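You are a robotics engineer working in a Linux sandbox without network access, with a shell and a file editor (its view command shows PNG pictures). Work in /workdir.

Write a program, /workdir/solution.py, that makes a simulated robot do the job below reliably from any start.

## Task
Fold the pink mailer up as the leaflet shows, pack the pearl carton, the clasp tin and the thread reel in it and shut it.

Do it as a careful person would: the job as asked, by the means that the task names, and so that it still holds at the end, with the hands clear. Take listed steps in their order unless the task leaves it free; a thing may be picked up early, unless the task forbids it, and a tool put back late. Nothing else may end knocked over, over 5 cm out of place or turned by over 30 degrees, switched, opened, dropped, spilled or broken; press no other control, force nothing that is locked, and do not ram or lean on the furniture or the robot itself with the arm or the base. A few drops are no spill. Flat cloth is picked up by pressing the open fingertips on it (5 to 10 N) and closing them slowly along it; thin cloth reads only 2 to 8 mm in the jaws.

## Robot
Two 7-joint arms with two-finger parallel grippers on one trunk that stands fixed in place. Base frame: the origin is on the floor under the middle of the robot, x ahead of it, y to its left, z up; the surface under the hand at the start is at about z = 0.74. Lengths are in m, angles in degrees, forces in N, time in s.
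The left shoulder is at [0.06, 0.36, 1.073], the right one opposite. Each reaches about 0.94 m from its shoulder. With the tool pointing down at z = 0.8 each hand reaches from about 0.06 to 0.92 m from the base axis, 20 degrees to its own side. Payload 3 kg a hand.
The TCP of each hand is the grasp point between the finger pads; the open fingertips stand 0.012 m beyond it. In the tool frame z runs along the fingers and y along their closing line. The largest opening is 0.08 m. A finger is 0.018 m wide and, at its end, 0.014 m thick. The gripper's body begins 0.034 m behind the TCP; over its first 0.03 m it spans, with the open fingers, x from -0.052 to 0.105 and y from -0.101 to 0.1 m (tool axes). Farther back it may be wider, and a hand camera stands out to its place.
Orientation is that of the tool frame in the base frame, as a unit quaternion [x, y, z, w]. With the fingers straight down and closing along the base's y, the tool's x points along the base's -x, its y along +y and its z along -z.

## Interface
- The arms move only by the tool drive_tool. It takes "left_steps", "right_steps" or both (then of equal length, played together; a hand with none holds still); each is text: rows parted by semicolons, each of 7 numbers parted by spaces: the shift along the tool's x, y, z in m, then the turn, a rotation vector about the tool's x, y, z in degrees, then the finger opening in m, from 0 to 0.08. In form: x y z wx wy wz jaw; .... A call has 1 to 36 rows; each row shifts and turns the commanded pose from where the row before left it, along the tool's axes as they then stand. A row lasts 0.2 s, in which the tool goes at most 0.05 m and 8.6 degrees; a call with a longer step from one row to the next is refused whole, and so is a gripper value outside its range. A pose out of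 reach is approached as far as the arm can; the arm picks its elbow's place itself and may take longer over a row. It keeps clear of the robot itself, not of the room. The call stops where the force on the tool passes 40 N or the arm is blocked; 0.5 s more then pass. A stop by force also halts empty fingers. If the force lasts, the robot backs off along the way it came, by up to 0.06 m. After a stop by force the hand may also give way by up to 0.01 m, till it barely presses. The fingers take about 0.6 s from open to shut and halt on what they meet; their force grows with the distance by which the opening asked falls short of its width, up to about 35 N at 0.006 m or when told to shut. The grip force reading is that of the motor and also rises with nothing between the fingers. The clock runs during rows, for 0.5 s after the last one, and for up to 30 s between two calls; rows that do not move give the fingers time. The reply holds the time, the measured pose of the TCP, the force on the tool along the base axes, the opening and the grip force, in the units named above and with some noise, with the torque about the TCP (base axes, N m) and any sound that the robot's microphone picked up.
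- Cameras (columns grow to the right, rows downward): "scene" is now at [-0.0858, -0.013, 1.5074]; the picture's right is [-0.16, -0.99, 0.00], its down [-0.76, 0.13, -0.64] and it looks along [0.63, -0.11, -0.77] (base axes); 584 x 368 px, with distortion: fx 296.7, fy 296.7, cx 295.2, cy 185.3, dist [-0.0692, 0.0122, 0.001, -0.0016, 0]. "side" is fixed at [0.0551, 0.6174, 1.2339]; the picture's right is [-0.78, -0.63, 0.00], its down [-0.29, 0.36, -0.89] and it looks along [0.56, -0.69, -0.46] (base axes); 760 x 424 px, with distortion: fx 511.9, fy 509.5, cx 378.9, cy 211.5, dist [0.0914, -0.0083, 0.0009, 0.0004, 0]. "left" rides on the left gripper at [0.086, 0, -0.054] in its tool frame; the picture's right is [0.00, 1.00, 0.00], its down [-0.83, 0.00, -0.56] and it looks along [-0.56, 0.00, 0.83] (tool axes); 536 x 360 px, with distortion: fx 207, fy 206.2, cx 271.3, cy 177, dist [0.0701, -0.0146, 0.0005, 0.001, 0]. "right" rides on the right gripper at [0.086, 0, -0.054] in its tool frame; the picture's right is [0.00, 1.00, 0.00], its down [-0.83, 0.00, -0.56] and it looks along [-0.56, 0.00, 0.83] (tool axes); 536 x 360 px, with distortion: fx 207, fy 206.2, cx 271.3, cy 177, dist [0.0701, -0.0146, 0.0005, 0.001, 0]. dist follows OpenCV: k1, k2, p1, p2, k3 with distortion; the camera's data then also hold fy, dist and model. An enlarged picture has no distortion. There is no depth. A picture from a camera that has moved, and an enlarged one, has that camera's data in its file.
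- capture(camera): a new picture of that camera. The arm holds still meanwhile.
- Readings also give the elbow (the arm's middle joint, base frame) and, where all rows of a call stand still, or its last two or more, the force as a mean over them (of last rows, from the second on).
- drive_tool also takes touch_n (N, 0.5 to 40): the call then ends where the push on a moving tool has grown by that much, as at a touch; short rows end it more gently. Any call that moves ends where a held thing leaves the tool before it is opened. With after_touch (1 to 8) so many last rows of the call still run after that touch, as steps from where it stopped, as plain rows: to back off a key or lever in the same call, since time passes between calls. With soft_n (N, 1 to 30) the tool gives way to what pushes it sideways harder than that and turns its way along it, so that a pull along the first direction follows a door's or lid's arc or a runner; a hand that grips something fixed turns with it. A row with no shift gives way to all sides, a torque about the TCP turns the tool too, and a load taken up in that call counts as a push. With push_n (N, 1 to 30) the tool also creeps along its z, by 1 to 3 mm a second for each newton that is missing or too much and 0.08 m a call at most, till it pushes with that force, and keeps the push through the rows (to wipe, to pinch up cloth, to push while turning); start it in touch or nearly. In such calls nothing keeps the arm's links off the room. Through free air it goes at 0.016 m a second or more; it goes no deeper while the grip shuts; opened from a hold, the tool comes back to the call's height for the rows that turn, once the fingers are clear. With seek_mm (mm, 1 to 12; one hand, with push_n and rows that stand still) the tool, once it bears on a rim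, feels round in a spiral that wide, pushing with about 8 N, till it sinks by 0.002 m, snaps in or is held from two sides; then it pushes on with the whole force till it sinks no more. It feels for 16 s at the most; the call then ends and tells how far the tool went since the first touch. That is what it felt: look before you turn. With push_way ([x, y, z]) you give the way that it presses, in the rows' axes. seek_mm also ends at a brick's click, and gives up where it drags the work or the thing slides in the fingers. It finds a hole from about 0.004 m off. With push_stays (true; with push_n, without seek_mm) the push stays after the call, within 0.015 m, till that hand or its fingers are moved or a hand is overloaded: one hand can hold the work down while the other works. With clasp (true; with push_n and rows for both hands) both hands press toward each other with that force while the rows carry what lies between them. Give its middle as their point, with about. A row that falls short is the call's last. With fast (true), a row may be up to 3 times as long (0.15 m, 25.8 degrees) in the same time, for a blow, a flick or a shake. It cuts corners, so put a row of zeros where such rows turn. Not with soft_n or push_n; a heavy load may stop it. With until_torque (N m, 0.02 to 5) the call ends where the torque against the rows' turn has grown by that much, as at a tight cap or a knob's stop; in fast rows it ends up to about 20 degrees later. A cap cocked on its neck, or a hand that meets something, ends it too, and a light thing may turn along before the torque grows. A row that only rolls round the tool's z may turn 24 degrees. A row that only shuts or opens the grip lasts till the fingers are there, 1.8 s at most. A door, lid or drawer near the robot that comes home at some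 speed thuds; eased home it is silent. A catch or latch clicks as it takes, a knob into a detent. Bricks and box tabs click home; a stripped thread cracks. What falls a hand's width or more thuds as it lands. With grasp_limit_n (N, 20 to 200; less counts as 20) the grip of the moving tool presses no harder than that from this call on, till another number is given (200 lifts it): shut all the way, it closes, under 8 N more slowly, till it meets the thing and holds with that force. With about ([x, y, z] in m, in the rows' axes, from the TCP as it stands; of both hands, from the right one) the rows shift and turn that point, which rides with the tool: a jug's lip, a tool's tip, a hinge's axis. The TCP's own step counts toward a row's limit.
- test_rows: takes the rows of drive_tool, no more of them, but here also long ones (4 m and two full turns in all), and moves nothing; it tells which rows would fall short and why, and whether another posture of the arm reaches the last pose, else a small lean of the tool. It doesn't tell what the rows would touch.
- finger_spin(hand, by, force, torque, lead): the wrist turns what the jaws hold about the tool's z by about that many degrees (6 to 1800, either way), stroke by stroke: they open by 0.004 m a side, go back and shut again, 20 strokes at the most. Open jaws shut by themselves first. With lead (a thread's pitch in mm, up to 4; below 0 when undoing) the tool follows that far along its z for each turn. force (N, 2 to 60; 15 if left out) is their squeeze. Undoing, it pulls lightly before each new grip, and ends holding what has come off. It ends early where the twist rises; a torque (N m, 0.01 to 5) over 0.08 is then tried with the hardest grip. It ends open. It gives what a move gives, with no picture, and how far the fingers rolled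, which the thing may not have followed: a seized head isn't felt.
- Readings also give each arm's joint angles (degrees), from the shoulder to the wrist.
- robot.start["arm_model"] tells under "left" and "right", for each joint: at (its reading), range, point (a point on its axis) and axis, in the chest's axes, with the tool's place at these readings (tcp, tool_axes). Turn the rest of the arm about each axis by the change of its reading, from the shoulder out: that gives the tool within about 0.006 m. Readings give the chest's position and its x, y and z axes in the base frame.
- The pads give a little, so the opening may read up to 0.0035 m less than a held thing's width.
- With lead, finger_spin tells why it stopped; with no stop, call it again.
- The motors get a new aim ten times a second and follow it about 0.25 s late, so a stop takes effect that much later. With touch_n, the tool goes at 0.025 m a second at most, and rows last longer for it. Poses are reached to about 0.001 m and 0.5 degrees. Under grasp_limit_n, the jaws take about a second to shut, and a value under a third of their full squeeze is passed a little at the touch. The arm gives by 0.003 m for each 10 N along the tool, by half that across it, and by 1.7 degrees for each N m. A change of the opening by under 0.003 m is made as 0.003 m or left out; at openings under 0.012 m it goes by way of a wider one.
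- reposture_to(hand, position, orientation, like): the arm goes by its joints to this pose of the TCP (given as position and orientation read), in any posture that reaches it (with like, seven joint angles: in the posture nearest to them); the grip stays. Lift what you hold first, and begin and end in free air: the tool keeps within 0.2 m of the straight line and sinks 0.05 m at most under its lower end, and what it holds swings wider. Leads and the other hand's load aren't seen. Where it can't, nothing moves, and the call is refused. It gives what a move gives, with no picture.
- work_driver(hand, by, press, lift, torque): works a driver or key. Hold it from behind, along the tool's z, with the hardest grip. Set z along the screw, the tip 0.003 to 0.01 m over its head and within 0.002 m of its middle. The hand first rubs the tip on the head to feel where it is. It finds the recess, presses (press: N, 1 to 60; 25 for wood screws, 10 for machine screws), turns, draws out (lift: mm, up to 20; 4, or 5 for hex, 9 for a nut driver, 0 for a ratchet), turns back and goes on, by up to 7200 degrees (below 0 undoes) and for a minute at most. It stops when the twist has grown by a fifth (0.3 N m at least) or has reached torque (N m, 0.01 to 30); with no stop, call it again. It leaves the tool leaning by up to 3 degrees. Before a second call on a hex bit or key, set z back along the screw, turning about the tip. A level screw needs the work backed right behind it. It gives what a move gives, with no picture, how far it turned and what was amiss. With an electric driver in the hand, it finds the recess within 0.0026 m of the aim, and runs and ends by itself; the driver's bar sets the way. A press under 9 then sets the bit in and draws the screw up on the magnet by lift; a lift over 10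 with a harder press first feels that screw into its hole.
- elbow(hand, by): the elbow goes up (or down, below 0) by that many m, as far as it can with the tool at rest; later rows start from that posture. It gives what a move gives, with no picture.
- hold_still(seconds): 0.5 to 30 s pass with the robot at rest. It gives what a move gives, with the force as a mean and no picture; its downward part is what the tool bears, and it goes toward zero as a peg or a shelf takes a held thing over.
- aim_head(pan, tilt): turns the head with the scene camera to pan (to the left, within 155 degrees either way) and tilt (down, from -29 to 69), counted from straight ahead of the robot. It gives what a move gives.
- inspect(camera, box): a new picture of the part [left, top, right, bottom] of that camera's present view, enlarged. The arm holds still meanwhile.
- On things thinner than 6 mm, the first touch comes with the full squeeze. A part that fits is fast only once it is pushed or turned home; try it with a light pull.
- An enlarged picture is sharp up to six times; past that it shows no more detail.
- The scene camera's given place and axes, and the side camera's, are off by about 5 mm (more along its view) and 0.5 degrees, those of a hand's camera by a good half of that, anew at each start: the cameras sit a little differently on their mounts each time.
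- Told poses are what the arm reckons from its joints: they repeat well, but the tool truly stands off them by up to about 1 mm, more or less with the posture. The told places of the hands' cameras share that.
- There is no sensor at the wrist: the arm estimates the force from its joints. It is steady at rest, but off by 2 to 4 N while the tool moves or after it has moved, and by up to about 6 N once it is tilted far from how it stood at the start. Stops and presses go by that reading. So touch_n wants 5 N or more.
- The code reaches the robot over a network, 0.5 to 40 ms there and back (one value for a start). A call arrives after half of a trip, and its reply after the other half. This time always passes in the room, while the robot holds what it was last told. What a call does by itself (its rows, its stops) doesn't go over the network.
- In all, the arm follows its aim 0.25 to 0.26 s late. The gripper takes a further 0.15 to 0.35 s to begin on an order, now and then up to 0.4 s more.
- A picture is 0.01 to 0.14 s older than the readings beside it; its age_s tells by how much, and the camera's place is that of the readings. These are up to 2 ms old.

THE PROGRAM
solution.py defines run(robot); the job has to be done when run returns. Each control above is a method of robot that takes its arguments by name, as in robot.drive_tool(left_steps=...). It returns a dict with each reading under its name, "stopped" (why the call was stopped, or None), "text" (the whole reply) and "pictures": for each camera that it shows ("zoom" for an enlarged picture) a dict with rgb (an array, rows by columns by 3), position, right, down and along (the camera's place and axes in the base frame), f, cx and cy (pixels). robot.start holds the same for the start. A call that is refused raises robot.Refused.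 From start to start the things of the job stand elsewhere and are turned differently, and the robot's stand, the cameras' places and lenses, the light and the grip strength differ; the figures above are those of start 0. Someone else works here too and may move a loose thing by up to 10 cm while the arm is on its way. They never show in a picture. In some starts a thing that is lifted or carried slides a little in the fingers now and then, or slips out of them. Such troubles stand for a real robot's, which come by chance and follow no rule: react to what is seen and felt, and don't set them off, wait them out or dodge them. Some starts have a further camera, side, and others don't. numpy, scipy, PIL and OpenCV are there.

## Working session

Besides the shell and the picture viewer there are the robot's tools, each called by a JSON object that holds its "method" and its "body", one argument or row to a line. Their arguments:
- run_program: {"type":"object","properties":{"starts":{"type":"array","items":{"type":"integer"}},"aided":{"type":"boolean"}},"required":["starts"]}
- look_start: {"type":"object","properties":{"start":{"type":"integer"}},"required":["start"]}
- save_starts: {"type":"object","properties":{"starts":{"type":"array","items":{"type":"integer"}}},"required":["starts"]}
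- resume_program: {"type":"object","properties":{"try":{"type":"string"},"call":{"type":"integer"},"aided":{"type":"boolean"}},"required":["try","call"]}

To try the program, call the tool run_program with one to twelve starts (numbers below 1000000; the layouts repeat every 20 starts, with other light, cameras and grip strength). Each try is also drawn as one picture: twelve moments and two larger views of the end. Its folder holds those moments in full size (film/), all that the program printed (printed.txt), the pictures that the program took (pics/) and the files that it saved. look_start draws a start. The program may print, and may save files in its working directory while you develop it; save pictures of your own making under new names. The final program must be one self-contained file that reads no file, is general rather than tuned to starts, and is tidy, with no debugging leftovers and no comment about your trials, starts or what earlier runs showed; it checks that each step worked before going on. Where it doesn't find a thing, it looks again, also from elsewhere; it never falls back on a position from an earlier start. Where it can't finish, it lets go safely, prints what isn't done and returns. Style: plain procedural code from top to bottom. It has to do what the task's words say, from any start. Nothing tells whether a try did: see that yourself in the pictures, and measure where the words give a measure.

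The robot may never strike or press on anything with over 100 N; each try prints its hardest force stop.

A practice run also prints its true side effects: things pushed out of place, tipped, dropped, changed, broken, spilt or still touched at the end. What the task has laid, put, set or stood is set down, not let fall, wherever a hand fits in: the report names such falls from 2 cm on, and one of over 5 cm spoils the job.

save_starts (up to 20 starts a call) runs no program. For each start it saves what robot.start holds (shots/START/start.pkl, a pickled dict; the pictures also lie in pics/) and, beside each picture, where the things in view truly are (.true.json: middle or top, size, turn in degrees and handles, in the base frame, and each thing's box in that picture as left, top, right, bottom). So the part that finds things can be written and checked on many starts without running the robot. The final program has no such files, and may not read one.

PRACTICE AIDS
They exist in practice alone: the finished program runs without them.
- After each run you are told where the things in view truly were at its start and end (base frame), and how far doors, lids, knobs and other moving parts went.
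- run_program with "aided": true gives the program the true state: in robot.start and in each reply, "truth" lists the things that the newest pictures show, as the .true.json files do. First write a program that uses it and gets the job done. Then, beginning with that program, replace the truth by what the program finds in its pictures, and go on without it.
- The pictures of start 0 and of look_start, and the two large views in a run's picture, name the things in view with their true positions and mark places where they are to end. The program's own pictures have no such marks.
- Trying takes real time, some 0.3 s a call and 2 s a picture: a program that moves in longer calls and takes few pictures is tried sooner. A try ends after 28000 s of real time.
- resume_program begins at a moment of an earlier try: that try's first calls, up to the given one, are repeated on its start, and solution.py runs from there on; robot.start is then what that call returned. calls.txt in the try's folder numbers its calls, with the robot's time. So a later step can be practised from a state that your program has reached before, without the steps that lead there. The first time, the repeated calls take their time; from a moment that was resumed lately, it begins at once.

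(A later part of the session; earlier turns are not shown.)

```bash
cd /workdir && cat src/motion.py src/card.py src/ears.py src/side.py
```

```text
import re
import numpy as np
import cv2
from types import SimpleNamespace
from scipy.optimize import least_squares, minimize
from scipy.spatial.transform import Rotation as Rot

TABLE = 0.74
CARD = 0.003
TIP = 0.012
HALF = 0.0087
HANDS = ('left', 'right')
SHOULDER = {'left': np.array([0.06, 0.36]), 'right': np.array([0.06, -0.36])}
SIDE = {'left': -1, 'right': 1}
MIDDLE_HEADING = {'left': -240, 'right': -90}
PARKED = {'left': (0.5, 0.62, 0.98), 'right': (0.5, -0.2, 0.98)}
ELBOW_LIMIT = -0.385
S = SimpleNamespace()


class Trouble(Exception):
    pass


def sd(a):
    return np.sin(np.radians(a))


def cd(a):
    return np.cos(np.radians(a))


def wrap(a):
    return (a + 180) % 360 - 180


def spin(yaw):
    return Rot.from_euler('z', yaw, degrees=True)


def to_base(p):
    """Mailer frame (origin under the base's middle, x to the right wall, y to the lid) to base frame."""
    return np.array([S.box[0], S.box[1], TABLE]) + spin(S.box[2]).apply(p)


def to_box(p):
    return spin(-S.box[2]).apply(np.asarray(p) - [S.box[0], S.box[1], TABLE])


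def turn_of(angles):
    """Tool turn from the heading of its camera side, its lean to that side and its lean to its +y side."""
    az, tx, ty = angles
    return Rot.from_euler('ZYX', [az, tx, 180 + ty], degrees=True)


def angles_of(turn, near):
    az, tx, ty = turn.as_euler('ZYX', degrees=True)
    return np.array([near + wrap(az - near), tx, wrap(ty - 180)])


def pose(point, az, tx=0, ty=0, jaw=0.0, on=(0, 0)):
    """Pose that brings the fingertips' point `on` (tool x, y) to a point of the base frame."""
    return SimpleNamespace(p=np.array(point, float), a=np.array([az, tx, ty], float), jaw=jaw,
                           on=np.array([on[0], on[1], on[2] if len(on) > 2 else TIP]))


def at(point, az, tx=0, ty=0, jaw=0.0, on=(0, 0)):
    """The same, with point and heading in the mailer's frame."""
    return pose(to_base(point), az + S.box[2], tx, ty, jaw, on)


def tcp_of(q):
    turn = turn_of(q.a)
    return q.p - turn.apply(q.on), turn


def measured(hand):
    return np.array(S.now[hand + '_position']), Rot.from_quat(S.now[hand + '_orientation'])


def felt(hand):
    """Where the point of the last pose truly stands, in the base frame."""
    p, turn = measured(hand)
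    return p + turn.apply(S.aim[hand].on)


def gap(hand):
    return S.now[hand + '_finger_gap']


def resync(hand):
    p, turn = measured(hand)
    old = S.aim[hand]
    S.aim[hand] = pose(p + turn.apply(old.on), *angles_of(turn, old.a[0]), old.jaw, old.on)


def shifted(hand, by=(0, 0, 0), jaw=None):
    """The hand's present pose, shifted in the mailer's frame."""
    q = S.aim[hand]
    return pose(q.p + spin(S.box[2]).apply(by), *q.a, q.jaw if jaw is None else jaw, q.on)


def at_height(hand, z):
    return shifted(hand, (0, 0, TABLE + z - S.aim[hand].p[2]))


def turned(q, about, by):
    """A pose turned about a point of the mailer's frame, by a rotation vector (degrees) in that frame."""
    turn, centre = Rot.from_rotvec(spin(S.box[2]).apply(by), degrees=True), to_base(about)
    return pose(centre + turn.apply(q.p - centre), *angles_of(turn * turn_of(q.a), q.a[0]), q.jaw, q.on)


def seen_from(q, on):
    return pose(q.p + turn_of(q.a).apply(on - q.on), *q.a, q.jaw, on)


def unwound(hand, q):
    """The same pose, with its heading counted so that this arm's wrist can turn to it."""
    middle = MIDDLE_HEADING[hand]
    return pose(q.p, middle + wrap(q.a[0] - middle), *q.a[1:], q.jaw, q.on)


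def between(a, b, f):
    return pose(a.p + (b.p - a.p) * f, *(a.a + (b.a - a.a) * f), a.jaw + (b.jaw - a.jaw) * f, b.on)


def rows_of(a, poses):
    rows = []
    p, turn = tcp_of(a)
    for q in poses:
        p2, turn2 = tcp_of(q)
        step = [*turn.inv().apply(p2 - p), *(turn.inv() * turn2).as_rotvec(degrees=True), np.clip(q.jaw, 0, 0.08)]
        rows.append(' '.join('%.6f' % v for v in step))
        p, turn = p2, turn2
    return ';'.join(rows)


def go(ways, v=0.03, w=7, rest=0, slack=0.011, **options):
    """Drive one or both hands through their lists of poses; v (m) and w (degrees) are the most per row."""
    ways = {h: way if isinstance(way, list) else [way] for h, way in ways.items()}
    last = {h: S.aim[h] for h in ways}
    plan = {h: [] for h in ways}
    for i in range(max(map(len, ways.values()))):
        goal = {h: unwound(h, way[min(i, len(way) - 1)]) for h, way in ways.items()}
        last = {h: seen_from(last[h], goal[h].on) for h in ways}
        n = max(max(np.linalg.norm(goal[h].p - last[h].p) / v, np.abs(goal[h].a - last[h].a).sum() / w) for h in ways)
        n = int(n + 0.999) or 1
        for h in ways:
            plan[h] += [between(last[h], goal[h], k / n) for k in range(1, n + 1)]
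        last = goal
    for h in ways:
        plan[h] += [last[h]] * rest
    while plan[h]:
        play(plan, slack, options)


def play(plan, slack, options):
    """Send the first rows of a plan and strike them from it. Card that yields in the jaws stops a call, but does no harm."""
    S.now = S.robot.drive_tool(**{h + '_steps': rows_of(S.aim[h], way[:36]) for h, way in plan.items()}, **options)
    S.clicks += S.now['text'].count('click')
    stopped, rows = S.now['stopped'], max(map(len, plan.values()))
    if stopped and 'left the tool' in stopped and not S.carrying:
        done = min(int(re.search(r'row (\d+)', stopped + ' row 1')[1]), rows - 1)
        for h in HANDS:
            plan[h] = plan.get(h, [S.aim[h]] * rows)[done:]
            resync(h)
        return
    short = [line for line in S.now['text'].split('\n') if 'out of reach' in line]
    for h, way in plan.items():
        S.aim[h], plan[h] = way[:36][-1], way[36:]
        if np.linalg.norm(felt(h) - S.aim[h].p) > slack:
            short.append('the %s hand fell short' % h)
    if stopped or short:
        for h in HANDS if stopped else plan:
            resync(h)
        raise Trouble(stopped or short[0])


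def bear(hand, force):
    """Lower the hand till it presses with about this force."""
    for _ in range(3):
        missing = force - S.now[hand + '_contact_force'][2]
        if missing > 1.5:
            go({hand: shifted(hand, (0, 0, -min(missing / 3000, 0.006)))}, v=0.002, rest=3, slack=0.02)


def trim(*hands):
    """In free air, draw the reckoned pose toward the measured one, so that small errors don't add up."""
    for hand in hands:
        S.aim[hand].p += 0.5 * (felt(hand) - S.aim[hand].p)


def travel(ways, **options):
    go(ways, **options)
    trim(*ways)


def arm_at(hand, joints):
    """Where the joints' axes and the tool stand at these joint angles."""
    model = S.model[hand]
    turn, shift, points = np.eye(3), np.array(S.now['chest position']), []
    for point, axis, angle in zip(model['point'], model['axis'], np.radians(np.subtract(joints, model['at']))):
        points.append(turn @ point + shift)
        turn = turn @ Rot.from_rotvec(np.multiply(axis, angle)).as_matrix()
        shift = points[-1] - turn @ point
    return np.array(points), turn @ model['tcp'] + shift, Rot.from_matrix(turn @ np.transpose(model['tool_axes']))


def posture(hand, q, wide):
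    """Joint angles for a pose, with the elbow swung outward by about `wide` degrees, but off the wall at the right."""
    p, turn = tcp_of(q)
    low, high = np.transpose(S.model[hand]['range'])

    def misfit(joints):
        points, tcp, axes = arm_at(hand, joints)
        span, elbow = points[4] - points[0], points[3] - points[0]
        out = np.cross(span, [0, 0, 1]) / np.linalg.norm(span[:2])
        swivel = np.degrees(np.arctan2(SIDE[hand] * elbow @ out, elbow @ np.cross(out, span) / np.linalg.norm(span)))
        ease = (swivel - wide) / 15, joints[4] / 45, joints[2] / 200, 200 * max(ELBOW_LIMIT - points[3, 1], 0)
        return [*(tcp - p) * 500, *(axes * turn.inv()).as_rotvec() * 100, *ease]

    bearing = np.degrees(np.arctan2(*(p[:2] - SHOULDER[hand])[::-1]))
    guess = [SIDE[hand] * bearing - wide, 25, wide, 130, 0, 40, SIDE[hand] * (bearing - q.a[0] - 180)]
    return least_squares(misfit, np.clip(guess, low + 10, high - 10), bounds=(low + 8, high - 8)).x


def swing(hand, q, wide=20):
    """Go through free air by the joints, and arrive with the elbow clear of the other arm and the wrist unwound."""
    q = unwound(hand, q)
    p, turn = tcp_of(q)
    for more in (0, -20, 20, None):
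        if more is None:
            raise Trouble('the %s arm finds no way' % hand)
        try:
            like = posture(hand, q, wide + more).tolist()
            S.now = S.robot.reposture_to(hand=hand, position=p.tolist(), orientation=turn.as_quat().tolist(), like=like)
            break
        except S.robot.Refused:
            log('REFUSED', hand, np.round(like))
            continue
    S.aim[hand] = pose(q.p, *q.a, S.aim[hand].jaw, q.on)
    if S.now['stopped'] or np.linalg.norm(felt(hand) - q.p) > 0.006:
        resync(hand)
        raise Trouble(S.now['stopped'] or 'the %s arm did not get there' % hand)


def reach(hand, q, wide=20):
    """Swing to a pose near the mailer, coming from the hand's own side."""
    swing(hand, pose(q.p + (0, -0.14 * SIDE[hand], 0.02), *q.a, q.jaw, q.on), wide)
    swing(hand, q, wide)


def is_at(hand, point):
    return np.linalg.norm(S.aim[hand].p - point) < 0.02


def park():
    for hand in HANDS:
        if not is_at(hand, PARKED[hand]):
            swing(hand, pose(PARKED[hand], MIDDLE_HEADING[hand]))


def check_pinch(hand, thickness=CARD):
    if not thickness - 0.002 < gap(hand) < thickness + 0.005:
        raise Trouble('the %s hand has missed the card' % hand)


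def withdraw():
    """Let go of the card, and draw the hands back along their fingers, up and aside."""
    for hand in HANDS:
        resync(hand)
        q = S.aim[hand]
        q.jaw = max(gap(hand), 0.03) * (gap(hand) > 0.001)
        back = q.p + turn_of(q.a).apply((0, 0, -0.07))
        way = [q.p] * 5 + [back, back + (0, 0, 0.03), back + (0, -0.08 * SIDE[hand], 0.04)]
        try:
            if not is_at(hand, PARKED[hand]):
                go({hand: [pose(p, *q.a, q.jaw, q.on) for p in way]}, v=0.012, slack=0.05)
        except Trouble as why:
            print('On the way out: %s' % why)


def begin(robot):
    S.robot, S.now, S.model = robot, robot.start, robot.start['arm_model']
    S.angles, S.places, S.latched, S.clicks, S.carrying = {}, {}, set(), 0, False
    S.mounts = {'scene': np.zeros(6), 'right': np.zeros(6)}
    S.aim = {h: pose((0, 0, 0), -180, jaw=gap(h)) for h in HANDS}
    for h in HANDS:
        resync(h)

def mirrored(half):
    return half + [(-x, y) for x, y in reversed(half)]


def blank_panels():
    """The blank: for each panel its parent, a point and the axis of its crease, and its outline when flat."""
    panels = {'base': (None, None, None, mirrored([(0.088, -0.054), (0.088, 0.054)])),
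              'front': ('base', (0, -0.054), (-1, 0), mirrored([(0.0848, -0.054), (0.0848, -0.117), (0.011, -0.117), (0.006, -0.107)])),
              'back': ('base', (0, 0.054), (1, 0), mirrored([(0.0848, 0.054), (0.0848, 0.117)])),
              'lid': ('back', (0, 0.117), (1, 0), mirrored([(0.077, 0.117), (0.077, 0.2216)])),
              'tuck': ('lid', (0, 0.2216), (1, 0), mirrored([(0.072, 0.2216), (0.072, 0.26), (0.066, 0.273), (0.054, 0.278)]))}
    for side, s in SIDE.items():
        def add(name, parent, outline):
            panels[side + ' ' + name] = (parent, (s * outline[0][0], 0), (0, -s), [(s * x, y) for x, y in outline])
        add('outer', 'base', [(0.088, -0.054), (0.1512, -0.054), (0.1512, 0.054), (0.088, 0.054)])
        add('top', side + ' outer', [(0.1512, -0.051), (0.1582, -0.051), (0.1582, 0.051), (0.1512, 0.051)])
        add('inner', side + ' top', [(0.1582, -0.05), (0.2175, -0.05), (0.2175, 0.05), (0.1582, 0.05)])
        add('wing', 'lid', [(0.077, 0.12), (0.1305, 0.163), (0.1305, 0.195), (0.077, 0.218)])
        for wall, k in (('front', -1), ('back', 1)):
            add(wall + ' ear', wall, [(0.0848, 0.058 * k), (0.1345, 0.058 * k), (0.1345, 0.099 * k), (0.11, 0.115 * k), (0.0848, 0.115 * k)])
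    return panels


PANELS = blank_panels()


def folded(name, points, angles):
    """Where points of a panel (flat x, y and maybe the way out of its outer face) stand when the creases are at these angles."""
    points = np.atleast_2d(np.array(points, float))
    points = np.c_[points[:, :2], -points[:, 2] if points.shape[1] > 2 else np.zeros(len(points))]
    while name != 'base':
        parent, crease, axis, _ = PANELS[name]
        turn = Rot.from_rotvec(np.multiply([*axis, 0], angles.get(name, 0)), degrees=True)
        points, name = turn.apply(points - [*crease, 0]) + [*crease, 0], parent
    return points + [0, 0, CARD / 2]

def other(hand):
    return HANDS[hand == 'left']


def sided(hand, point, az, tx=0, ty=0, jaw=0.0, on=(0, 0)):
    """A pose that is given for the right hand at the right side; mirrored for the left hand."""
    s = SIDE[hand]
    return at((s * point[0], point[1], point[2]), 90 + s * (az - 90), tx, s * ty, jaw, (on[0], s * on[1], *on[2:]))


def moved(q, hand, out, y, z):
    """A pose shifted out to the hand's own side, toward the lid and up."""
    return pose(q.p + spin(S.box[2]).apply((SIDE[hand] * out, y, z)), *q.a, q.jaw, q.on)


def touching(hand, panel, spot, angles, az, tx=0, ty=0, jaw=0.0, clear=0.0):
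    """The fingertips' foremost corner on a spot of a panel's outer face (given for the right side)."""
    point, beyond = folded(panel, [(*spot, CARD / 2 + clear), (*spot, 1)], angles)
    out = turn_of((az, tx, ty)).inv().apply(beyond - point)
    return sided(hand, point, az, tx, ty, jaw, (-np.sign(out[0]) * HALF, -np.sign(out[1]) * (0.012 + jaw / 2)))


def fold_ear(hand, wall, upright):
    """A slanted finger pushes the ear round, well past its place, and waits for the crease to set."""
    k = {'front': -1, 'back': 1}[wall]
    ear = 'right %s ear' % wall
    slants = {'front': ((-20, -22, -28, -35, -42), (28, 28, 29, 30, 30), (0, 0, -2, -5, -22)),
              'back': ((0, -20, -50, -58, -65), (33, 36, 33, 30, 31), (15, 0, -10, -13, -25))}[wall]

    def finger(angle, clear=0.0):
        slant = [np.interp(angle, (0, 30, 60, 90, 130), row) for row in slants]
        spot = np.interp(angle, (30, 90), (0.127, 0.121)), k * 0.094
        q = touching(hand, ear, spot, {wall: upright, ear: angle}, *slant, clear=clear)
        if wall == 'back':
            q.jaw, q.on[1] = 0.044, -0.022 * SIDE[hand]
        return q

    most = 136 if upright > 85 else 140
    start, end = finger(0, 0.01 if upright > 85 else 0.022), finger(80)
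    swing(hand, moved(start, hand, 0.08, 0, 0.08))
    go({hand: [moved(start, hand, 0.06, 0, 0.05), moved(start, hand, 0.03, 0, 0.01), start, finger(0, 0.005)]}, v=0.015)
    go({hand: [finger(a) for a in range(0, 91, 15)]}, v=0.008)
    go({hand: [finger(a) for a in np.linspace(100, most, 5)]}, v=0.006, rest=40)
    status('most', '')
    go({hand: [finger(120), finger(105), finger(92), end]}, v=0.008)
    go({hand: [moved(end, hand, 0.01, -0.01, 0.035), moved(end, hand, 0.08, -0.05, 0.07)]}, v=0.015)
    status('rest', '')

def braced(grip, y, z, jaw):
    return on_front(grip, 91.5, jaw, (0, y, z))


def brace(hand):
    """Hold both walls upright: as the jaws shut on the front wall, the hand's underside draws the folded back ear down."""
    grip = SimpleNamespace(hand=hand, x=0.074, r=0.0155, lean=10)
    reach(hand, braced(grip, -0.01, 0.09, 0.08))
    go({hand: braced(grip, -0.01, 0.085, 0.08)}, rest=2)
    for again in (True, False):
        go({hand: [braced(grip, 0.002, 0.016, 0.08), braced(grip, 0.03, 0.014, 0.08)]}, v=0.01)
        go({hand: braced(grip, 0.03, 0.002, 0.08)}, v=0.003)
        go({hand: [braced(grip, y, y / 15, 0.006 + 2.45 * y) for y in np.linspace(0.0285, 0, 20)] + [braced(grip, 0, 0, 0)]}, rest=6)
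        status('brace', hand[0])
        if again:
            go({hand: braced(grip, 0, 0.001, 0.02)}, rest=3)
            go({hand: braced(grip, 0.002, 0.014, 0.03)}, v=0.005)
    check_pinch(hand)


def hold_front(hand, angle):
    """Pinch the front wall of the box near this hand's corner."""
    grip = SimpleNamespace(hand=hand, x=0.055, r=0.04, lean=20)
    reach(hand, on_front(grip, angle, 0.05, r=0.12))
    go({hand: on_front(grip, angle, 0.04, r=0.09)}, v=0.01)
    go({hand: on_front(grip, angle, 0.04)}, v=0.012)
    go({hand: on_front(grip, angle)}, rest=5)
    status('hold', hand[0])
    check_pinch(hand)


def let_go(hand):
    """Open the jaws on the front wall, and draw the hand up and aside."""
    go({hand: shifted(hand, (0, 0.0003, 0), 0.04)}, rest=3, slack=0.02)
    q = S.aim[hand]
    clear = pose(q.p + turn_of(q.a).apply((0, 0, -0.06)), *q.a, q.jaw, q.on)
    go({hand: [clear, moved(clear, hand, 0.13, -0.03, 0.02)]}, v=0.015)


def at_side_edge(hand, angle, clear=0.0):
    """The flank of a slanted finger against the far edge of the side wall, which stands straight out at this angle."""
    edge = folded('right inner', (0.219 + clear, -0.029), {'right outer': angle})[0]
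    return sided(hand, edge, 0, np.interp(angle, (30, 80), (22, 12)), on=(-HALF, 0, TIP - 0.018))


def tipped(q, share):
    return turned(q, (0, 0.054, 0), (-26 * share, 0, 0))


def raise_side_wall(hand):
    """The holding hand tips the mailer, so that a finger gets under the side wall and stands it up."""
    holder, held = other(hand), S.aim[other(hand)]

    def finger(angle, share, clear=0.0):
        q = at_side_edge(hand, angle, clear)
        q.p = tipped(q, share).p
        return q
    swing(hand, moved(at_side_edge(hand, 0, 0.03), hand, 0, 0, 0.13))
    go({holder: [tipped(held, share) for share in (0.33, 0.67, 1)]}, v=0.008)
    go({hand: [finger(0, 1, 0.03), finger(0, 1, 0.003)]}, v=0.015)
    status('under')
    steps = ((0, 1), (6, 1), (12, 1), (18, 0.75), (24, 0.4), (30, 0))
    go({hand: [finger(*step) for step in steps], holder: [tipped(held, share) for _, share in steps]}, v=0.008)
    go({hand: [at_side_edge(hand, a) for a in range(40, 91, 10)]}, v=0.012, rest=5)
    status('a90')


def roll_over(hand):
    """One finger of the open hand lays the inner wall over the ears."""
    def finger(roll, jaw=0.08):
        top = min(0.85 * roll, 90)
        spot = folded('right inner', (0.2, 0, CARD / 2), {'right outer': 90, 'right top': top, 'right inner': roll - top})[0]
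        return sided(hand, spot, -90, 0, 0, jaw, (0, jaw / 2 + 0.012))
    go({hand: [touching(hand, 'right inner', (0.2, 0), {'right outer': 90}, az) for az in (0, -45, -90)]}, v=0.01)
    go({hand: [finger(0, jaw) for jaw in np.linspace(0, 0.08, 11)]}, rest=2)
    go({hand: [finger(roll) for roll in range(15, 91, 15)]}, v=0.005)
    go({hand: shifted(hand, (0, 0, -0.012))}, v=0.003)
    status('p110')
    q = seen_from(S.aim[hand], np.array([0, 0.04 * SIDE[hand], TIP]))
    go({hand: [pose(q.p, *q.a, jaw, (0, jaw / 2 * SIDE[hand])) for jaw in np.linspace(0.076, 0.04, 10)]}, rest=3)


def latch_side_wall(hand, is_braced):
    """The jaws squeeze the inner wall upright, and the hand's underside presses its tabs into their slots."""
    astride = lambda x, z, jaw: sided(hand, (x, 0.002, z), -90, jaw=jaw)
    holder, clicks = other(hand), S.clicks
    go({hand: [astride(0.07, 0.05, 0.04), astride(0.07, 0.024, 0.04)]}, v=0.004)
    go({hand: [astride(0.09 - jaw / 2, 0.024, jaw) for jaw in (0.036, 0.032, 0.028, 0.024)]}, rest=2)
    if not is_braced:
        let_go(holder)
    for attempt in range(5):
        go({hand: astride(0.082, 0.024, 0.019)}, v=0.002, rest=2)
        go({hand: astride(0.083, 0.024, 0.014)}, rest=3)
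        go({hand: astride(0.0845, 0.025, 0.0095)}, rest=5)
        status('squeeze')
        if gap(hand) > 0.0115:
            continue
        go({hand: astride(0.0845, 0.024, 0.014)}, rest=3)
        if is_braced:
            go({holder: shifted(holder, (0, 0.0003, 0), 0.008)}, rest=4)
        go({hand: astride(0.0845, 0.019, 0.014)}, v=0.002, rest=2)
        go({hand: astride(0.0845, 0.0188, 0.007)}, rest=6)
        bear(hand, 22)
        status('press', hand[0])
        go({hand: shifted(hand, (0, 0, 0.0003), 0.02)}, rest=5, slack=0.02)
        status('open', hand[0])
        if S.clicks > clicks:
            break
    if is_braced:
        let_go(holder)
    bear(hand, 27)
    status('home', hand[0])
    go({hand: astride(0.0845, 0.1, 0.03)}, v=0.008)
    go({hand: moved(S.aim[hand], hand, 0.15, -0.02, 0.03)})
    if S.clicks > clicks:
        S.latched.add(hand)
```

```bash
cd /workdir && cat src/sight.py src/place.py src/dev.py
```

```text
PINK = 0.15
MAILER_SEEN = 0.58
GOOD_SEEN = 0.52
MOUNT_ERROR = {'scene': [0.005, 0.005, 0.008] + [0.009] * 3, 'right': [0.003, 0.003, 0.005] + [0.005] * 3}


def view_of(camera, picture):
    """A picture with its camera's data; its colours are balanced so that the white table is grey."""
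    view = SimpleNamespace(camera=camera, rgb=cv2.GaussianBlur(picture['rgb'].astype(np.float32), (0, 0), 0.7),
                           position=np.array(picture['position']), axes=np.array([picture[k] for k in ('right', 'down', 'along')]),
                           f=np.array([picture['f'], picture.get('fy', picture['f'])]), c=np.array([picture['cx'], picture['cy']]),
                           dist=picture.get('dist', [0] * 5))
    table = from_above(view, (0.4, -0.35), (0.7, 0.52), TABLE, 0.005)[0].reshape(-1, 3)
    table = table[table.min(1) > 0]
    white = np.median(table[table[:, 1] >= np.percentile(table[:, 1], 75)], axis=0) if len(table) else np.ones(3)
    view.rgb *= white[1] / white
    return view


def project(view, points, mounts=None):
    """Pixels of points of the base frame, allowing for how the camera truly sits on its mount."""
    mount = (mounts or S.mounts)[view.camera]
    local = ((points - view.position) @ view.axes.T - mount[:3]) @ Rot.from_rotvec(mount[3:]).as_matrix()
    x, y = np.moveaxis(np.clip(local[..., :2] / np.maximum(local[..., 2:], 0.01), -1.7, 1.7), -1, 0)
    k1, k2, p1, p2, k3 = view.dist
    r2 = x * x + y * y
    gain = 1 + r2 * (k1 + r2 * (k2 + r2 * k3))
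    bent = np.stack([x * gain + 2 * p1 * x * y + p2 * (r2 + 2 * x * x), y * gain + p1 * (r2 + 2 * y * y) + 2 * p2 * x * y], -1)
    return bent * view.f + view.c


def look(camera, around=None, radius=0.0):
    """A new picture; of the scene camera, the part round a point is enlarged."""
    if around is None:
        return view_of(camera, S.robot.capture(camera=camera)['pictures'][camera])
    height, width = S.scene.rgb.shape[:2]
    middle = project(S.scene, np.array(around))
    half = S.scene.f[0] * radius / np.linalg.norm(around - S.scene.position) * np.array([1, 0.8])
    box = np.clip([*middle - half, *middle + half], 0, [width, height] * 2)
    return view_of(camera, S.robot.inspect(camera=camera, box=[int(v) for v in box])['pictures']['zoom'])


def hand_view():
    S.now = S.robot.hold_still(seconds=0.5)
    return look('right')


def turn_head(pan=3, tilt=52):
    S.now = S.robot.aim_head(pan=pan, tilt=tilt)
    S.scene = look('scene')


def sample(image, pixels):
    return cv2.remap(image, *np.moveaxis(pixels.astype(np.float32), -1, 0), cv2.INTER_LINEAR)


def from_above(view, low, high, z, step):
    """The picture laid on a level plane: its colours, and the place of each of them."""
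    grid = np.stack(np.meshgrid(np.arange(low[0], high[0], step), np.arange(low[1], high[1], step), z, indexing='ij'), -1)[:, :, 0]
    return sample(view.rgb, project(view, grid)), grid


def pinkness(rgb):
    r, g, b = np.moveaxis(np.log(rgb + 12), -1, 0)
    return np.minimum(r + b - 2 * g, 2 * (r - g))


def placed(box, points):
    return spin(box[2]).apply(points) + [box[0], box[1], TABLE]


def seen_faces(view, box, angles):
    """For each panel, the outline of the face that is turned to the camera, in the terms of `folded`."""
    faces = {}
    for name, (*_, outline) in PANELS.items():
        point, beyond = placed(box, folded(name, [(*outline[0], 0), (*outline[0], 1)], angles))
        faces[name] = np.c_[outline, np.full(len(outline), np.sign((beyond - point) @ (view.position - point)) * CARD / 2)]
    return faces


def pixels_of(view, flat, box, angles, mounts=None):
    return project(view, placed(box, np.vstack([folded(name, points, angles) for name, points in flat.items()])), mounts)


def shadow(view, box, angles):
    """The pixels that the mailer would cover."""
    mask = np.zeros(view.rgb.shape[:2], np.uint8)
    for name, face in seen_faces(view, box, angles).items():
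        cv2.fillPoly(mask, [np.round(pixels_of(view, {name: face}, box, angles)).astype(np.int32)], 1)
    return mask


def rim_of(view, box, angles, reach):
    """Points on the mailer's outline in this view, and where the pink truly ends across the outline at each of them."""
    flat, ahead = {}, {}
    for name, face in seen_faces(view, box, angles).items():
        sides = [(a, b - a, np.linalg.norm(b - a)) for a, b in zip(face, np.roll(face, -1, 0))]
        points = np.array([(a + d * s / n, d / n) for a, d, n in sides for s in np.arange(0.004, n - 0.003, 0.005)])
        flat[name], ahead[name] = points[:, 0], points[:, 0] + 0.001 * points[:, 1]
    pixels = pixels_of(view, flat, box, angles)
    across = (pixels_of(view, ahead, box, angles) - pixels) @ [[0, 1], [-1, 0]]
    across /= np.linalg.norm(across, axis=1, keepdims=True) + 1e-9
    scale = view.f[0] / ((placed(box, [0, 0, 0.03]) - view.position) @ view.axes[2])
    profile = lambda image, steps: sample(image, pixels[:, None] + across[:, None] * steps[:, None] * scale)
    mask = shadow(view, box, angles).astype(np.float32)
    clearance = np.arange(0.003, 0.0081, 0.001)
    across *= np.where(profile(mask, clearance).sum(1) > profile(mask, -clearance).sum(1), -1, 1)[:, None]
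    steps = np.arange(-reach - 0.004, reach + 0.0041, 0.0005)
    colours = profile(view.rgb, steps)
    tint = cv2.blur(colours @ np.float32([1, -2, 1]), (3, 1))
    drop = np.maximum(tint[:, 5:-9] - tint[:, 9:-5], 0)
    pink = pinkness(colours) > PINK
    best = (drop * (pink[:, :-14] & ~pink[:, 14:])).argmax(1)
    weight = drop ** 2 * (np.abs(np.arange(drop.shape[1]) - best[:, None]) <= 4)
    offset = weight @ steps[7:-7] / (weight.sum(1) + 1e-9)
    outer = (profile(mask, clearance).max(1) < 0.5) & (colours.min((1, 2)) > 0)
    found = outer & (best > 0)
    return SimpleNamespace(view=view, flat=flat, outer=outer, found=found, across=across / scale,
                           edge=pixels + across * offset[:, None] * scale)


def misfit_of(rim, box, angles, mounts=None):
    return ((pixels_of(rim.view, rim.flat, box, angles, mounts) - rim.edge) * rim.across).sum(1)[rim.found]


def fit(views, box, angles, loose=(), cameras=(), reaches=(0.02, 0.012, 0.006, 0.003)):
    """Bring the mailer's outline on to the pink: its place, the loose creases and the mounts of these cameras are fitted."""
    def unpack(x):
        mounts = {name: x[len(x) - 6 * k - 6:][:6] * MOUNT_ERROR[name] for k, name in enumerate(cameras)}
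        return box + x[:3] * (0.01, 0.01, 3), {**angles, **{n: angles.get(n, 0) + 10 * v for n, v in zip(loose, x[3:])}}, {**S.mounts, **mounts}

    def misfit(x, rims, give):
        errors = np.concatenate([misfit_of(rim, *unpack(x)) for rim in rims]) / give
        return np.r_[errors / np.sqrt(1 + errors ** 2), x * np.r_[[0.01] * 3, [0.2] * len(loose), [1] * 6 * len(cameras)]]
    x = np.zeros(3 + len(loose) + 6 * len(cameras))
    for reach in reaches:
        rims = [rim_of(view, *unpack(x)[:2], reach) for view in views]
        x = least_squares(misfit, x, args=(rims, reach / 3), max_nfev=12).x
        S.mounts = unpack(x)[2]
    box, angles, _ = unpack(x)
    share = min((np.abs(misfit_of(rim, box, angles)) < 0.002).sum() / max(rim.outer.sum(), 1) for rim in rims)
    return box, angles, share


def overlay(view, box, angles, loose=()):
    """Shift and bend the mailer till it covers most of the pink and least else. This is rough, but finds it from afar."""
    gain = 2.0 * (pinkness(view.rgb) > PINK) - 1

    def unpack(x):
        return box + x[:3] * (0.02, 0.02, 8), {**angles, **{n: angles.get(n, 0) + 12 * v for n, v in zip(loose, x[3:])}}

    def cost(x):
        return x[3:] @ x[3:] * 20 - gain[shadow(view, *unpack(x)) > 0].sum()
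    x = np.zeros(3 + len(loose))
    for size in (1, -0.5):
        simplex = x + size * np.eye(len(x) + 1, len(x), -1)
        x = minimize(cost, x, method='Nelder-Mead', options=dict(initial_simplex=simplex, xatol=0.05, fatol=np.inf, maxfev=250)).x
    return *unpack(x), cost(x)


def locate(view, box, guesses, loose):
    """The mailer's place and angles, from the guess that fits best; and the share of its outline that the picture bears out."""
    rough = [overlay(view, overlay(view, box, angles)[0], angles, loose) for angles in guesses]
    box, angles, _ = min(rough, key=lambda found: found[2])
    return fit([view], box, angles, loose, reaches=(0.008, 0.005, 0.003))


def match(mask, grid, outlines, yaws, margin):
    """The place and heading at which these outlines cover most of a mask, with least of it just outside them; and how well."""
    step = grid[0, 1, 1] - grid[0, 0, 1]
    half, wide = int((max(np.abs(o).max() for o in outlines) * 1.2 + margin) / step), 2 * round(margin / step) + 1
    best = (None, -np.inf)
    for yaw in yaws:
        stencil = np.zeros((2 * half + 1,) * 2, np.float32)
        for outline in outlines:
            corners = spin(yaw).apply(np.c_[outline, np.zeros(len(outline))])[:, 1::-1]
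            cv2.fillPoly(stencil, [np.round(16 * (corners / step + half)).astype(np.int32)], 1, shift=4)
        kernel = (2 * stencil - cv2.dilate(stencil, cv2.getStructuringElement(cv2.MORPH_ELLIPSE, (wide, wide)))) / stencil.sum()
        score = cv2.filter2D(mask.astype(np.float32), -1, kernel, borderType=cv2.BORDER_CONSTANT)
        if score.max() > best[1]:
            best = np.array([*grid.reshape(-1, 3)[score.argmax(), :2], yaw]), score.max()
    return best


def search_blank(view):
    """Where on the table the flat blank lies, roughly."""
    rgb, grid = from_above(view, (0, -0.55), (1.1, 0.8), TABLE + CARD, 0.006)
    return match(pinkness(rgb) > PINK, grid, [panel[3] for panel in PANELS.values()], range(-180, 180, 4), 0.018)[0]


def find_edge(view):
    """How far ahead the table's front edge runs: where, coming from the table, its white ends."""
    rgb, grid = from_above(view, (0.15, -0.3), (0.52, 0.45), TABLE, 0.002)
    light = np.log(rgb.min(2) + 12)
    rise = np.clip(light[3:] - light[:-3], 0, 0.25).mean(1)
    row = np.flatnonzero(rise > 0.5 * rise.max())[-1]
    row += rise[row - 3:row + 1].argmax() - 3
    return grid[row, 0, 0] + 0.003


def colour_of(name, rgb, grey=0.08):
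    """Where a picture has the colour of this good, be it ever so pale with glare: purple, teal or (the tin) none to speak of."""
    r, g, b = np.moveaxis(np.log(rgb + 12), -1, 0)
    return {'pearl carton': (r - g > 0.05) & (b - g > 0.55 * (r - g)), 'thread reel': (g - r > 0.08) & (b - g < 0.6 * (g - r)),
            'clasp tin': (np.abs(r - g) < grey) & (rgb.min(2) > 0)}[name]


def edge_field(rgb):
    """For each pixel, the doubled direction of the edge there as a complex number; its length goes to 1 with the contrast."""
    light = np.log(rgb + 12)
    slope = cv2.Sobel(light, -1, 0, 1, scale=0.125) + 1j * cv2.Sobel(light, -1, 1, 0, scale=0.125)
    return (slope ** 2).sum(2) / ((np.abs(slope) ** 2).sum(2) + 0.05 ** 2)


def outlines_of(name, yaw):
    """Points along the edges on a good's top as complex numbers, and the doubled direction across the edge at each."""
    if name == 'pearl carton':
        long, short = np.arange(-0.0375, 0.0376, 0.0005), np.arange(-0.025, 0.0251, 0.0005)
        points = np.r_[long - 0.025j, 0.0375 + 1j * short, 0.025j - long, -0.0375 - 1j * short]
        across = np.tile(np.r_[-np.ones(len(long)), np.ones(len(short))], 2)
        return points * np.exp(1j * np.radians(yaw)), across * np.exp(2j * np.radians(yaw))
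    ring = np.exp(1j * np.radians(np.arange(360)))
    radii = (0.0245, 0.02) if name == 'clasp tin' else (0.024,)
    return np.concatenate([r * ring for r in radii]), np.tile(ring ** 2, len(radii))


def find_good(view, name, around, radius, step=0.002):
    """The middle of a good's top and its heading, told by its edges and its colour; None if it is not to be seen."""
    low, high = np.subtract(around[:2], radius), np.add(around[:2], radius)
    rgb, grid = from_above(view, low, high, TABLE + BOARD + GOODS[name].height, step / 2)
    rgb, grid = cv2.GaussianBlur(rgb, (0, 0), 0.6)[::2, ::2], grid[::2, ::2].reshape(-1, 3)
    edges, colour = edge_field(rgb), colour_of(name, rgb).astype(np.float32)
    half, found, best = int(0.05 / step), None, GOOD_SEEN
    for yaw in range(0, 180, 4) if name == 'pearl carton' else [0]:
        points, across = outlines_of(name, yaw)
        cells = np.round(np.c_[points.imag, points.real] / step).astype(np.int32) + half
        line, face = np.zeros((2 * half + 1,) * 2, complex), np.zeros((2 * half + 1,) * 2, np.float32)
        np.add.at(line, (cells[:, 1], cells[:, 0]), across / len(across))
        cv2.fillConvexPoly(face, cv2.convexHull(cells), 1)
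        sharp = sum(cv2.filter2D(part(edges).copy(), -1, part(line).copy()) for part in (np.real, np.imag))
        score = sharp * np.clip(2 * cv2.filter2D(colour, -1, face / face.sum()) - 0.4, 0, 1)
        if score.max() > best:
            found, best = np.array([*grid[score.argmax(), :2], yaw]), score.max()
    note(best)
    return found


def board_under(places):
    """Points all over the board, on which the goods stand in a row."""
    points = np.array([place[:2] for place in places])
    along = np.linalg.svd(points - points.mean(0))[2][0]
    board = [*points.mean(0), np.degrees(np.arctan2(*along[::-1]))]
    return placed(board, [(x, y, 0) for x in np.linspace(-0.135, 0.135, 15) for y in np.linspace(-0.065, 0.065, 8)])[:, :2]


def mailer_view(radius=0.3):
    return look('scene', to_base((0, 0.04, 0.04)), radius)


def mailer_views():
    """One picture after another to find the mailer in: from the head, with the head turned, and from the hand."""
    yield mailer_view()
    turn_head(14, 48)
    wider = mailer_view(0.42)
    turn_head()
    yield wider
    swing('right', pose((0.45, 0.1, TABLE + 0.34), -135))
    above = hand_view()
    park()
    yield above


def find_mailer(expected=None, loose=()):
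    """With the hands aside, see where the mailer is, whether it has changed as expected, and how these creases stand."""
    park()
    guesses = [{**S.angles, **expected}, S.angles] if expected else [S.angles]
    was_flat = max(S.angles.values(), default=0) < 10
    for view in mailer_views():
        box, angles, share = locate(view, search_blank(view) if was_flat else S.box, guesses, loose)
        compare('', box, share, angles, loose)
        if share > MAILER_SEEN:
            S.box, S.angles = box, angles
            return angles
    raise Trouble('the mailer is not to be made out')

PIVOT = np.array([0, 0.045, 0])
DRAG_SPOTS = np.array([(x, y, 0) for x, y in (
    (0, 0), (0, -0.08), (0, 0.08), (0, 0.14), (0, 0.2), (-0.06, 0), (0.06, 0), (-0.12, 0), (0.12, 0), (-0.18, 0), (0.18, 0),
    (-0.07, -0.085), (0.07, -0.085), (-0.07, 0.085), (0.07, 0.085), (-0.06, 0.18), (0.06, 0.18))])


def spots_at(pivot, yaw):
    return np.array([*pivot, TABLE]) + spin(yaw).apply(DRAG_SPOTS - PIVOT)


def drag_stroke(pivot, yaw):
    """Slide the flat blank under two fingertip corners, till its pivot point and heading are as given."""
    start = to_base(PIVOT)[:2]
    steps = np.linspace(0, 1, 6)
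    path = np.array([spots_at(start + f * (pivot - start), S.box[2] + f * (yaw - S.box[2])) for f in steps])
    risk = {}
    for h in HANDS:
        reach = np.linalg.norm(path[:, :, :2] - SHOULDER[h], axis=2)
        risk[h] = np.max([0.36 - reach, reach - 0.76, S.edge + 0.04 - path[:, :, 0], 0 * reach], axis=(0, 1))
    apart = (path[:, :, None, 1] - path[:, None, :, 1]).min(axis=0)
    score = np.minimum(apart, 0.24) - 10 * (risk['left'][:, None] + risk['right'][None, :])
    spot = dict(zip(HANDS, np.unravel_index(score.argmax(), score.shape)))
    side = {'left': 1, 'right': -1}
    corner = lambda h, k, z: pose(path[k, spot[h]] + [0, 0, z], 90 * side[h], 14, 14 * side[h], 0, (HALF, 0.012 * side[h]))
    travel({h: corner(h, 0, 0.06) for h in HANDS}, v=0.045, w=8)
    go({h: corner(h, 0, 0.007) for h in HANDS}, v=0.012)
    go({h: corner(h, 0, 0) for h in HANDS}, v=0.003)
    go({h: [corner(h, k, 0) for k in range(1, len(steps))] for h in HANDS}, v=0.018)
    unpress(*HANDS, by=0.06)


def place_blank(pivot, yaw):
    for stroke in range(10):
        find_mailer()
        shift, turn = pivot - to_base(PIVOT)[:2], wrap(yaw - S.box[2])
        if np.linalg.norm(shift) < 0.015 and abs(turn) < 4:
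            return
        if np.linalg.norm(shift) > 0.04:
            turn = 0
        turn /= np.ceil(abs(turn) / 50 + 1e-6)
        drag_stroke(pivot, S.box[2] + turn)
    raise Trouble('the blank could not be slid into place')


def clear_of_board(near, far, width):
    """How far to the left the middle of something this wide has to be, between these distances ahead."""
    return S.board[(S.board[:, 0] > near) & (S.board[:, 0] < far), 1].max(initial=-1) + width


def calibrate():
    """The flat blank, seen by a hand's camera from three sides, shows how the cameras truly sit."""
    views = [mailer_view()]
    for az in (-180, -90, 0):
        swing('right', pose(to_base((0, 0.06, 0.22)) + (0.07 * cd(az), 0.07 * sd(az), 0), az))
        views.append(hand_view())
    S.box = fit(views, S.box, S.angles, cameras=('scene', 'right'), reaches=(0.02, 0.012, 0.006, 0.003, 0.003))[0]
    log('MOUNTS', *[S.mounts[c] * 1000 for c in S.mounts])
    find_mailer()


def lay_out():
    """Turn the blank so that its lid points away, and draw it near till its front wall hangs over the table's edge."""
    if abs(wrap(S.box[2] + 90)) > 12:
        x = S.edge + 0.2
        beside = np.sqrt(np.maximum(0.285 ** 2 - (S.board[:, 0] - x) ** 2, 0))
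        place_blank(np.array([x, (S.board[:, 1] + beside).max(initial=0.2)]), -90)
    place_blank(np.array([S.edge + 0.13, max(0.16, clear_of_board(0, S.edge + 0.17, 0.25))]), -90)
    S.edge = find_edge(look('scene'))
    calibrate()

import pickle, traceback
np.set_printoptions(precision=1, suppress=True, linewidth=200)
def log(*a):
    with open('log.txt','a') as f: print(*a,file=f)
def truth():
    t=S.now.get('truth',[])
    return {x['name']:x for x in (t['things'] if isinstance(t,dict) else t)}
SEEN={}
def part(n): return truth().get('pink mailer '+n)
def ang(n):
    t=part(n); return t['now'] if t else float('nan')
def true_box():
    m=truth()['pink mailer']; yaw=m['yaw']
    return np.array([m['centre'][0],m['centre'][1],yaw],float)
def angs():
    T=truth(); o=[]
    for n,t in T.items():
        if 'moves' in t and abs(t['now'])>1.5 and not (abs(t['now']-90)<1.2 and ('ear' in n or 'outer' in n)) and not ('wing' in n and -8<t['now']<0): o.append(''.join(w[0] for w in n.split()[2:]).upper()+'=%.0f'%t['now'])
    m=T.get('pink mailer')
    if m: o.append('M(%.0f %.0f %.0f y%.0f t%s)'%(*to_box(m['centre'])*1000,wrap(m['yaw']-S.box[2]),m['tilt']))
    return ' '.join(sorted(o))
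def status(tag='',hands='lr'):
    s='%-8s'%tag
    for h in HANDS:
        if h[0] in hands:
            s+=' %s[%.1f %.1f %.1f] F[%.0f %.0f %.0f]'%(h[0],*to_box(felt(h))*1000,*spin(-S.box[2]).apply(S.now[h+'_contact_force']))
            if gap(h)>0.0005: s+=' g%.1f'%(gap(h)*1000)
    ex=[l for l in S.now['text'].split('\n') if l and not l.startswith(('clock','left_','right_','chest','head pan','left joints allow','right joints allow','stopped in','stops so far'))]
    log(s,angs(),' / '.join(ex)[:200])
def proj(cam,P):
    d=np.atleast_2d(P)-cam['position']; z=d@cam['along']; x=d@cam['right']/z; y=d@cam['down']/z
    if 'dist' in cam:
        k1,k2,p1,p2,k3=cam['dist']; r2=x*x+y*y; f=1+r2*(k1+r2*(k2+r2*k3))
        x,y=x*f+2*p1*x*y+p2*(r2+2*x*x),y*f+p1*(r2+2*y*y)+2*p2*x*y
    return np.c_[cam['f']*x+cam['cx'],cam.get('fy',cam['f'])*y+cam['cy']]
CAM={}
def shot(cam,p=None,r=0.2):
    if p is None or cam not in CAM or cam in HANDS:
        r_=S.robot.capture(camera=cam); CAM[cam]=r_['pictures'][cam]; S.now=dict(S.now,truth=r_.get('truth',[]))
        if p is None: return CAM[cam]
    c=CAM[cam]; P=to_base(p); u=proj(c,P)[0]; s=c['f']*r/((P-c['position'])@c['along']); h,w=c['rgb'].shape[:2]
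    box=[int(max(0,u[0]-s)),int(max(0,u[1]-s*h/w)),int(min(w,u[0]+s)),int(min(h,u[1]+s*h/w))]
    r_=S.robot.inspect(camera=cam,box=box); return r_['pictures']['zoom']
def save(name):
    pickle.dump((S.aim,S.box,{k:{a:b for a,b in v.items()} for k,v in CAM.items()},{k:v for k,v in S.__dict__.items() if k not in('robot','now','aim','box','model','scene','last')}),open('state_%s.pkl'%name,'wb')); log('SAVED',name,'clock',S.now['clock'],'call',S.calls)
def load(path):
    S.aim,S.box,c,o=pickle.load(open('/workdir/runs/'+path,'rb')); CAM.update(c); S.__dict__.update(o); S.scene=view_of('scene',CAM['scene'])
class Proxy:
    def __init__(s,r): s.r=r; s.start=r.start; s.Refused=r.Refused; S.calls=0; S.elbow=0
    def __getattr__(s,n):
        f=getattr(s.r,n)
        def call(**k):
            o=f(**k); S.calls+=1
            if n in('capture','inspect'): S.last=o
            if n=='capture' and k['camera']=='scene': CAM['scene']=o['pictures']['scene']
            if 'right_elbow' in o:
                if o['right_elbow'][1]<min(S.elbow-0.003,-0.392): log('ELBOW %.0f'%(o['right_elbow'][1]*1000),n)
                S.elbow=o['right_elbow'][1]
            if n!='test_rows':
                ex=[l for l in o['text'].split('\n') if re.search('leant|thud|slid|slip|left the tool|crack|touch',l) and not l.startswith('stops so far')]
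                if ex: log('TEXT',S.calls,' / '.join(ex)[:200])
            return o
        return call
def trouble(e):
    log('TROUBLE',str(e)[:160],[f.name+':%d'%f.lineno for f in traceback.extract_tb(e.__traceback__)][1:-1]); status('abort'); joints()
    if hasattr(S,'scene'): look('scene',to_base((0,0,0.05)),0.3)
def note(x): S.score=x
def good_truth(name):
    t=S.last.get('truth',[]); t={x['name']:x for x in (t['things'] if isinstance(t,dict) else t)}.get(name)
    return t and (np.array(t['centre'])*1000,t['yaw'])
_insist=insist
def insist(words,*a):
    log('==',words,'t=%.0f'%S.now['clock']); _insist(words,*a); save(str([w for w,*_ in STEPS].index(words)))
def stages(a=0,b=99):
    for step in STEPS[a:b]: insist(*step)
_run=run
def run(robot):
    if 'arm_model' not in robot.start: robot.start['arm_model']=pickle.load(open('/workdir/shots/0/start.pkl','rb'))['arm_model']
    for k in ('scene','side'):
        if k in robot.start.get('pictures',{}): CAM[k]=robot.start['pictures'][k]
    try:
        if 'job' not in globals(): return _run(Proxy(robot))
        begin(Proxy(robot)); job()
    except Trouble as e: trouble(e)
    except Exception: log(traceback.format_exc()[-700:])
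import re
def probe(ways):
    ways={h:[unwound(h,q) for q in (w if isinstance(w,list) else [w])] for h,w in ways.items()}
    n=max(map(len,ways.values())); ways={h:w+[w[-1]]*(n-len(w)) for h,w in ways.items()}
    try: t=S.robot.test_rows(**{h+'_steps':rows_of(S.aim[h],w) for h,w in ways.items()})['text']
    except S.robot.Refused as e: return 'REFUSED '+str(e)[:100]
    t=' / '.join(l for l in t.split('\n') if l and not l.startswith(('clock','left_','right_','chest','head pan','left joints allow','right joints allow')))
    for a,b in (('the arm would meet','meets'),(' degrees','d'),('short by ',''),(' hand',''),('would fall short','short'),('approached as far as the arm can','')): t=t.replace(a,b)
    return t[:260]
_go=go
def go(ways,*a,**k):
    try: _go(ways,*a,**k)
    except Trouble as e:
        if 'fell short' in str(e) or 'out of reach' in str(e):
            log('PROBE',probe({h:(w[-1] if isinstance(w,list) else w) for h,w in ways.items()}),*[np.round(S.now[h+'_joint angles']) for h in ways])
        raise
_swing=swing
def swing(h,q,*a,**k):
    _swing(h,q,*a,**k); log('swing',h,np.round(S.now[h+'_joint angles']),'err',(felt(h)-q.p)*1000,angs())
def joints(): log('J',*[np.round(S.now[h+'_joint angles']).astype(int).tolist() for h in HANDS])

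def compare(tag,box,share,angles,loose):
    S.now=dict(S.now,truth=S.last.get('truth',[]))
    try: e=true_box()-box; e[2]=wrap(e[2]); e=e*[1000,1000,1]
    except KeyError: e=None
    log('LOOK',tag,'%.2f'%share,box*[1000,1000,1],'err',e,*['%s %.0f'%(''.join(w[0] for w in n.split()).upper(),angles[n]) for n in loose])
```

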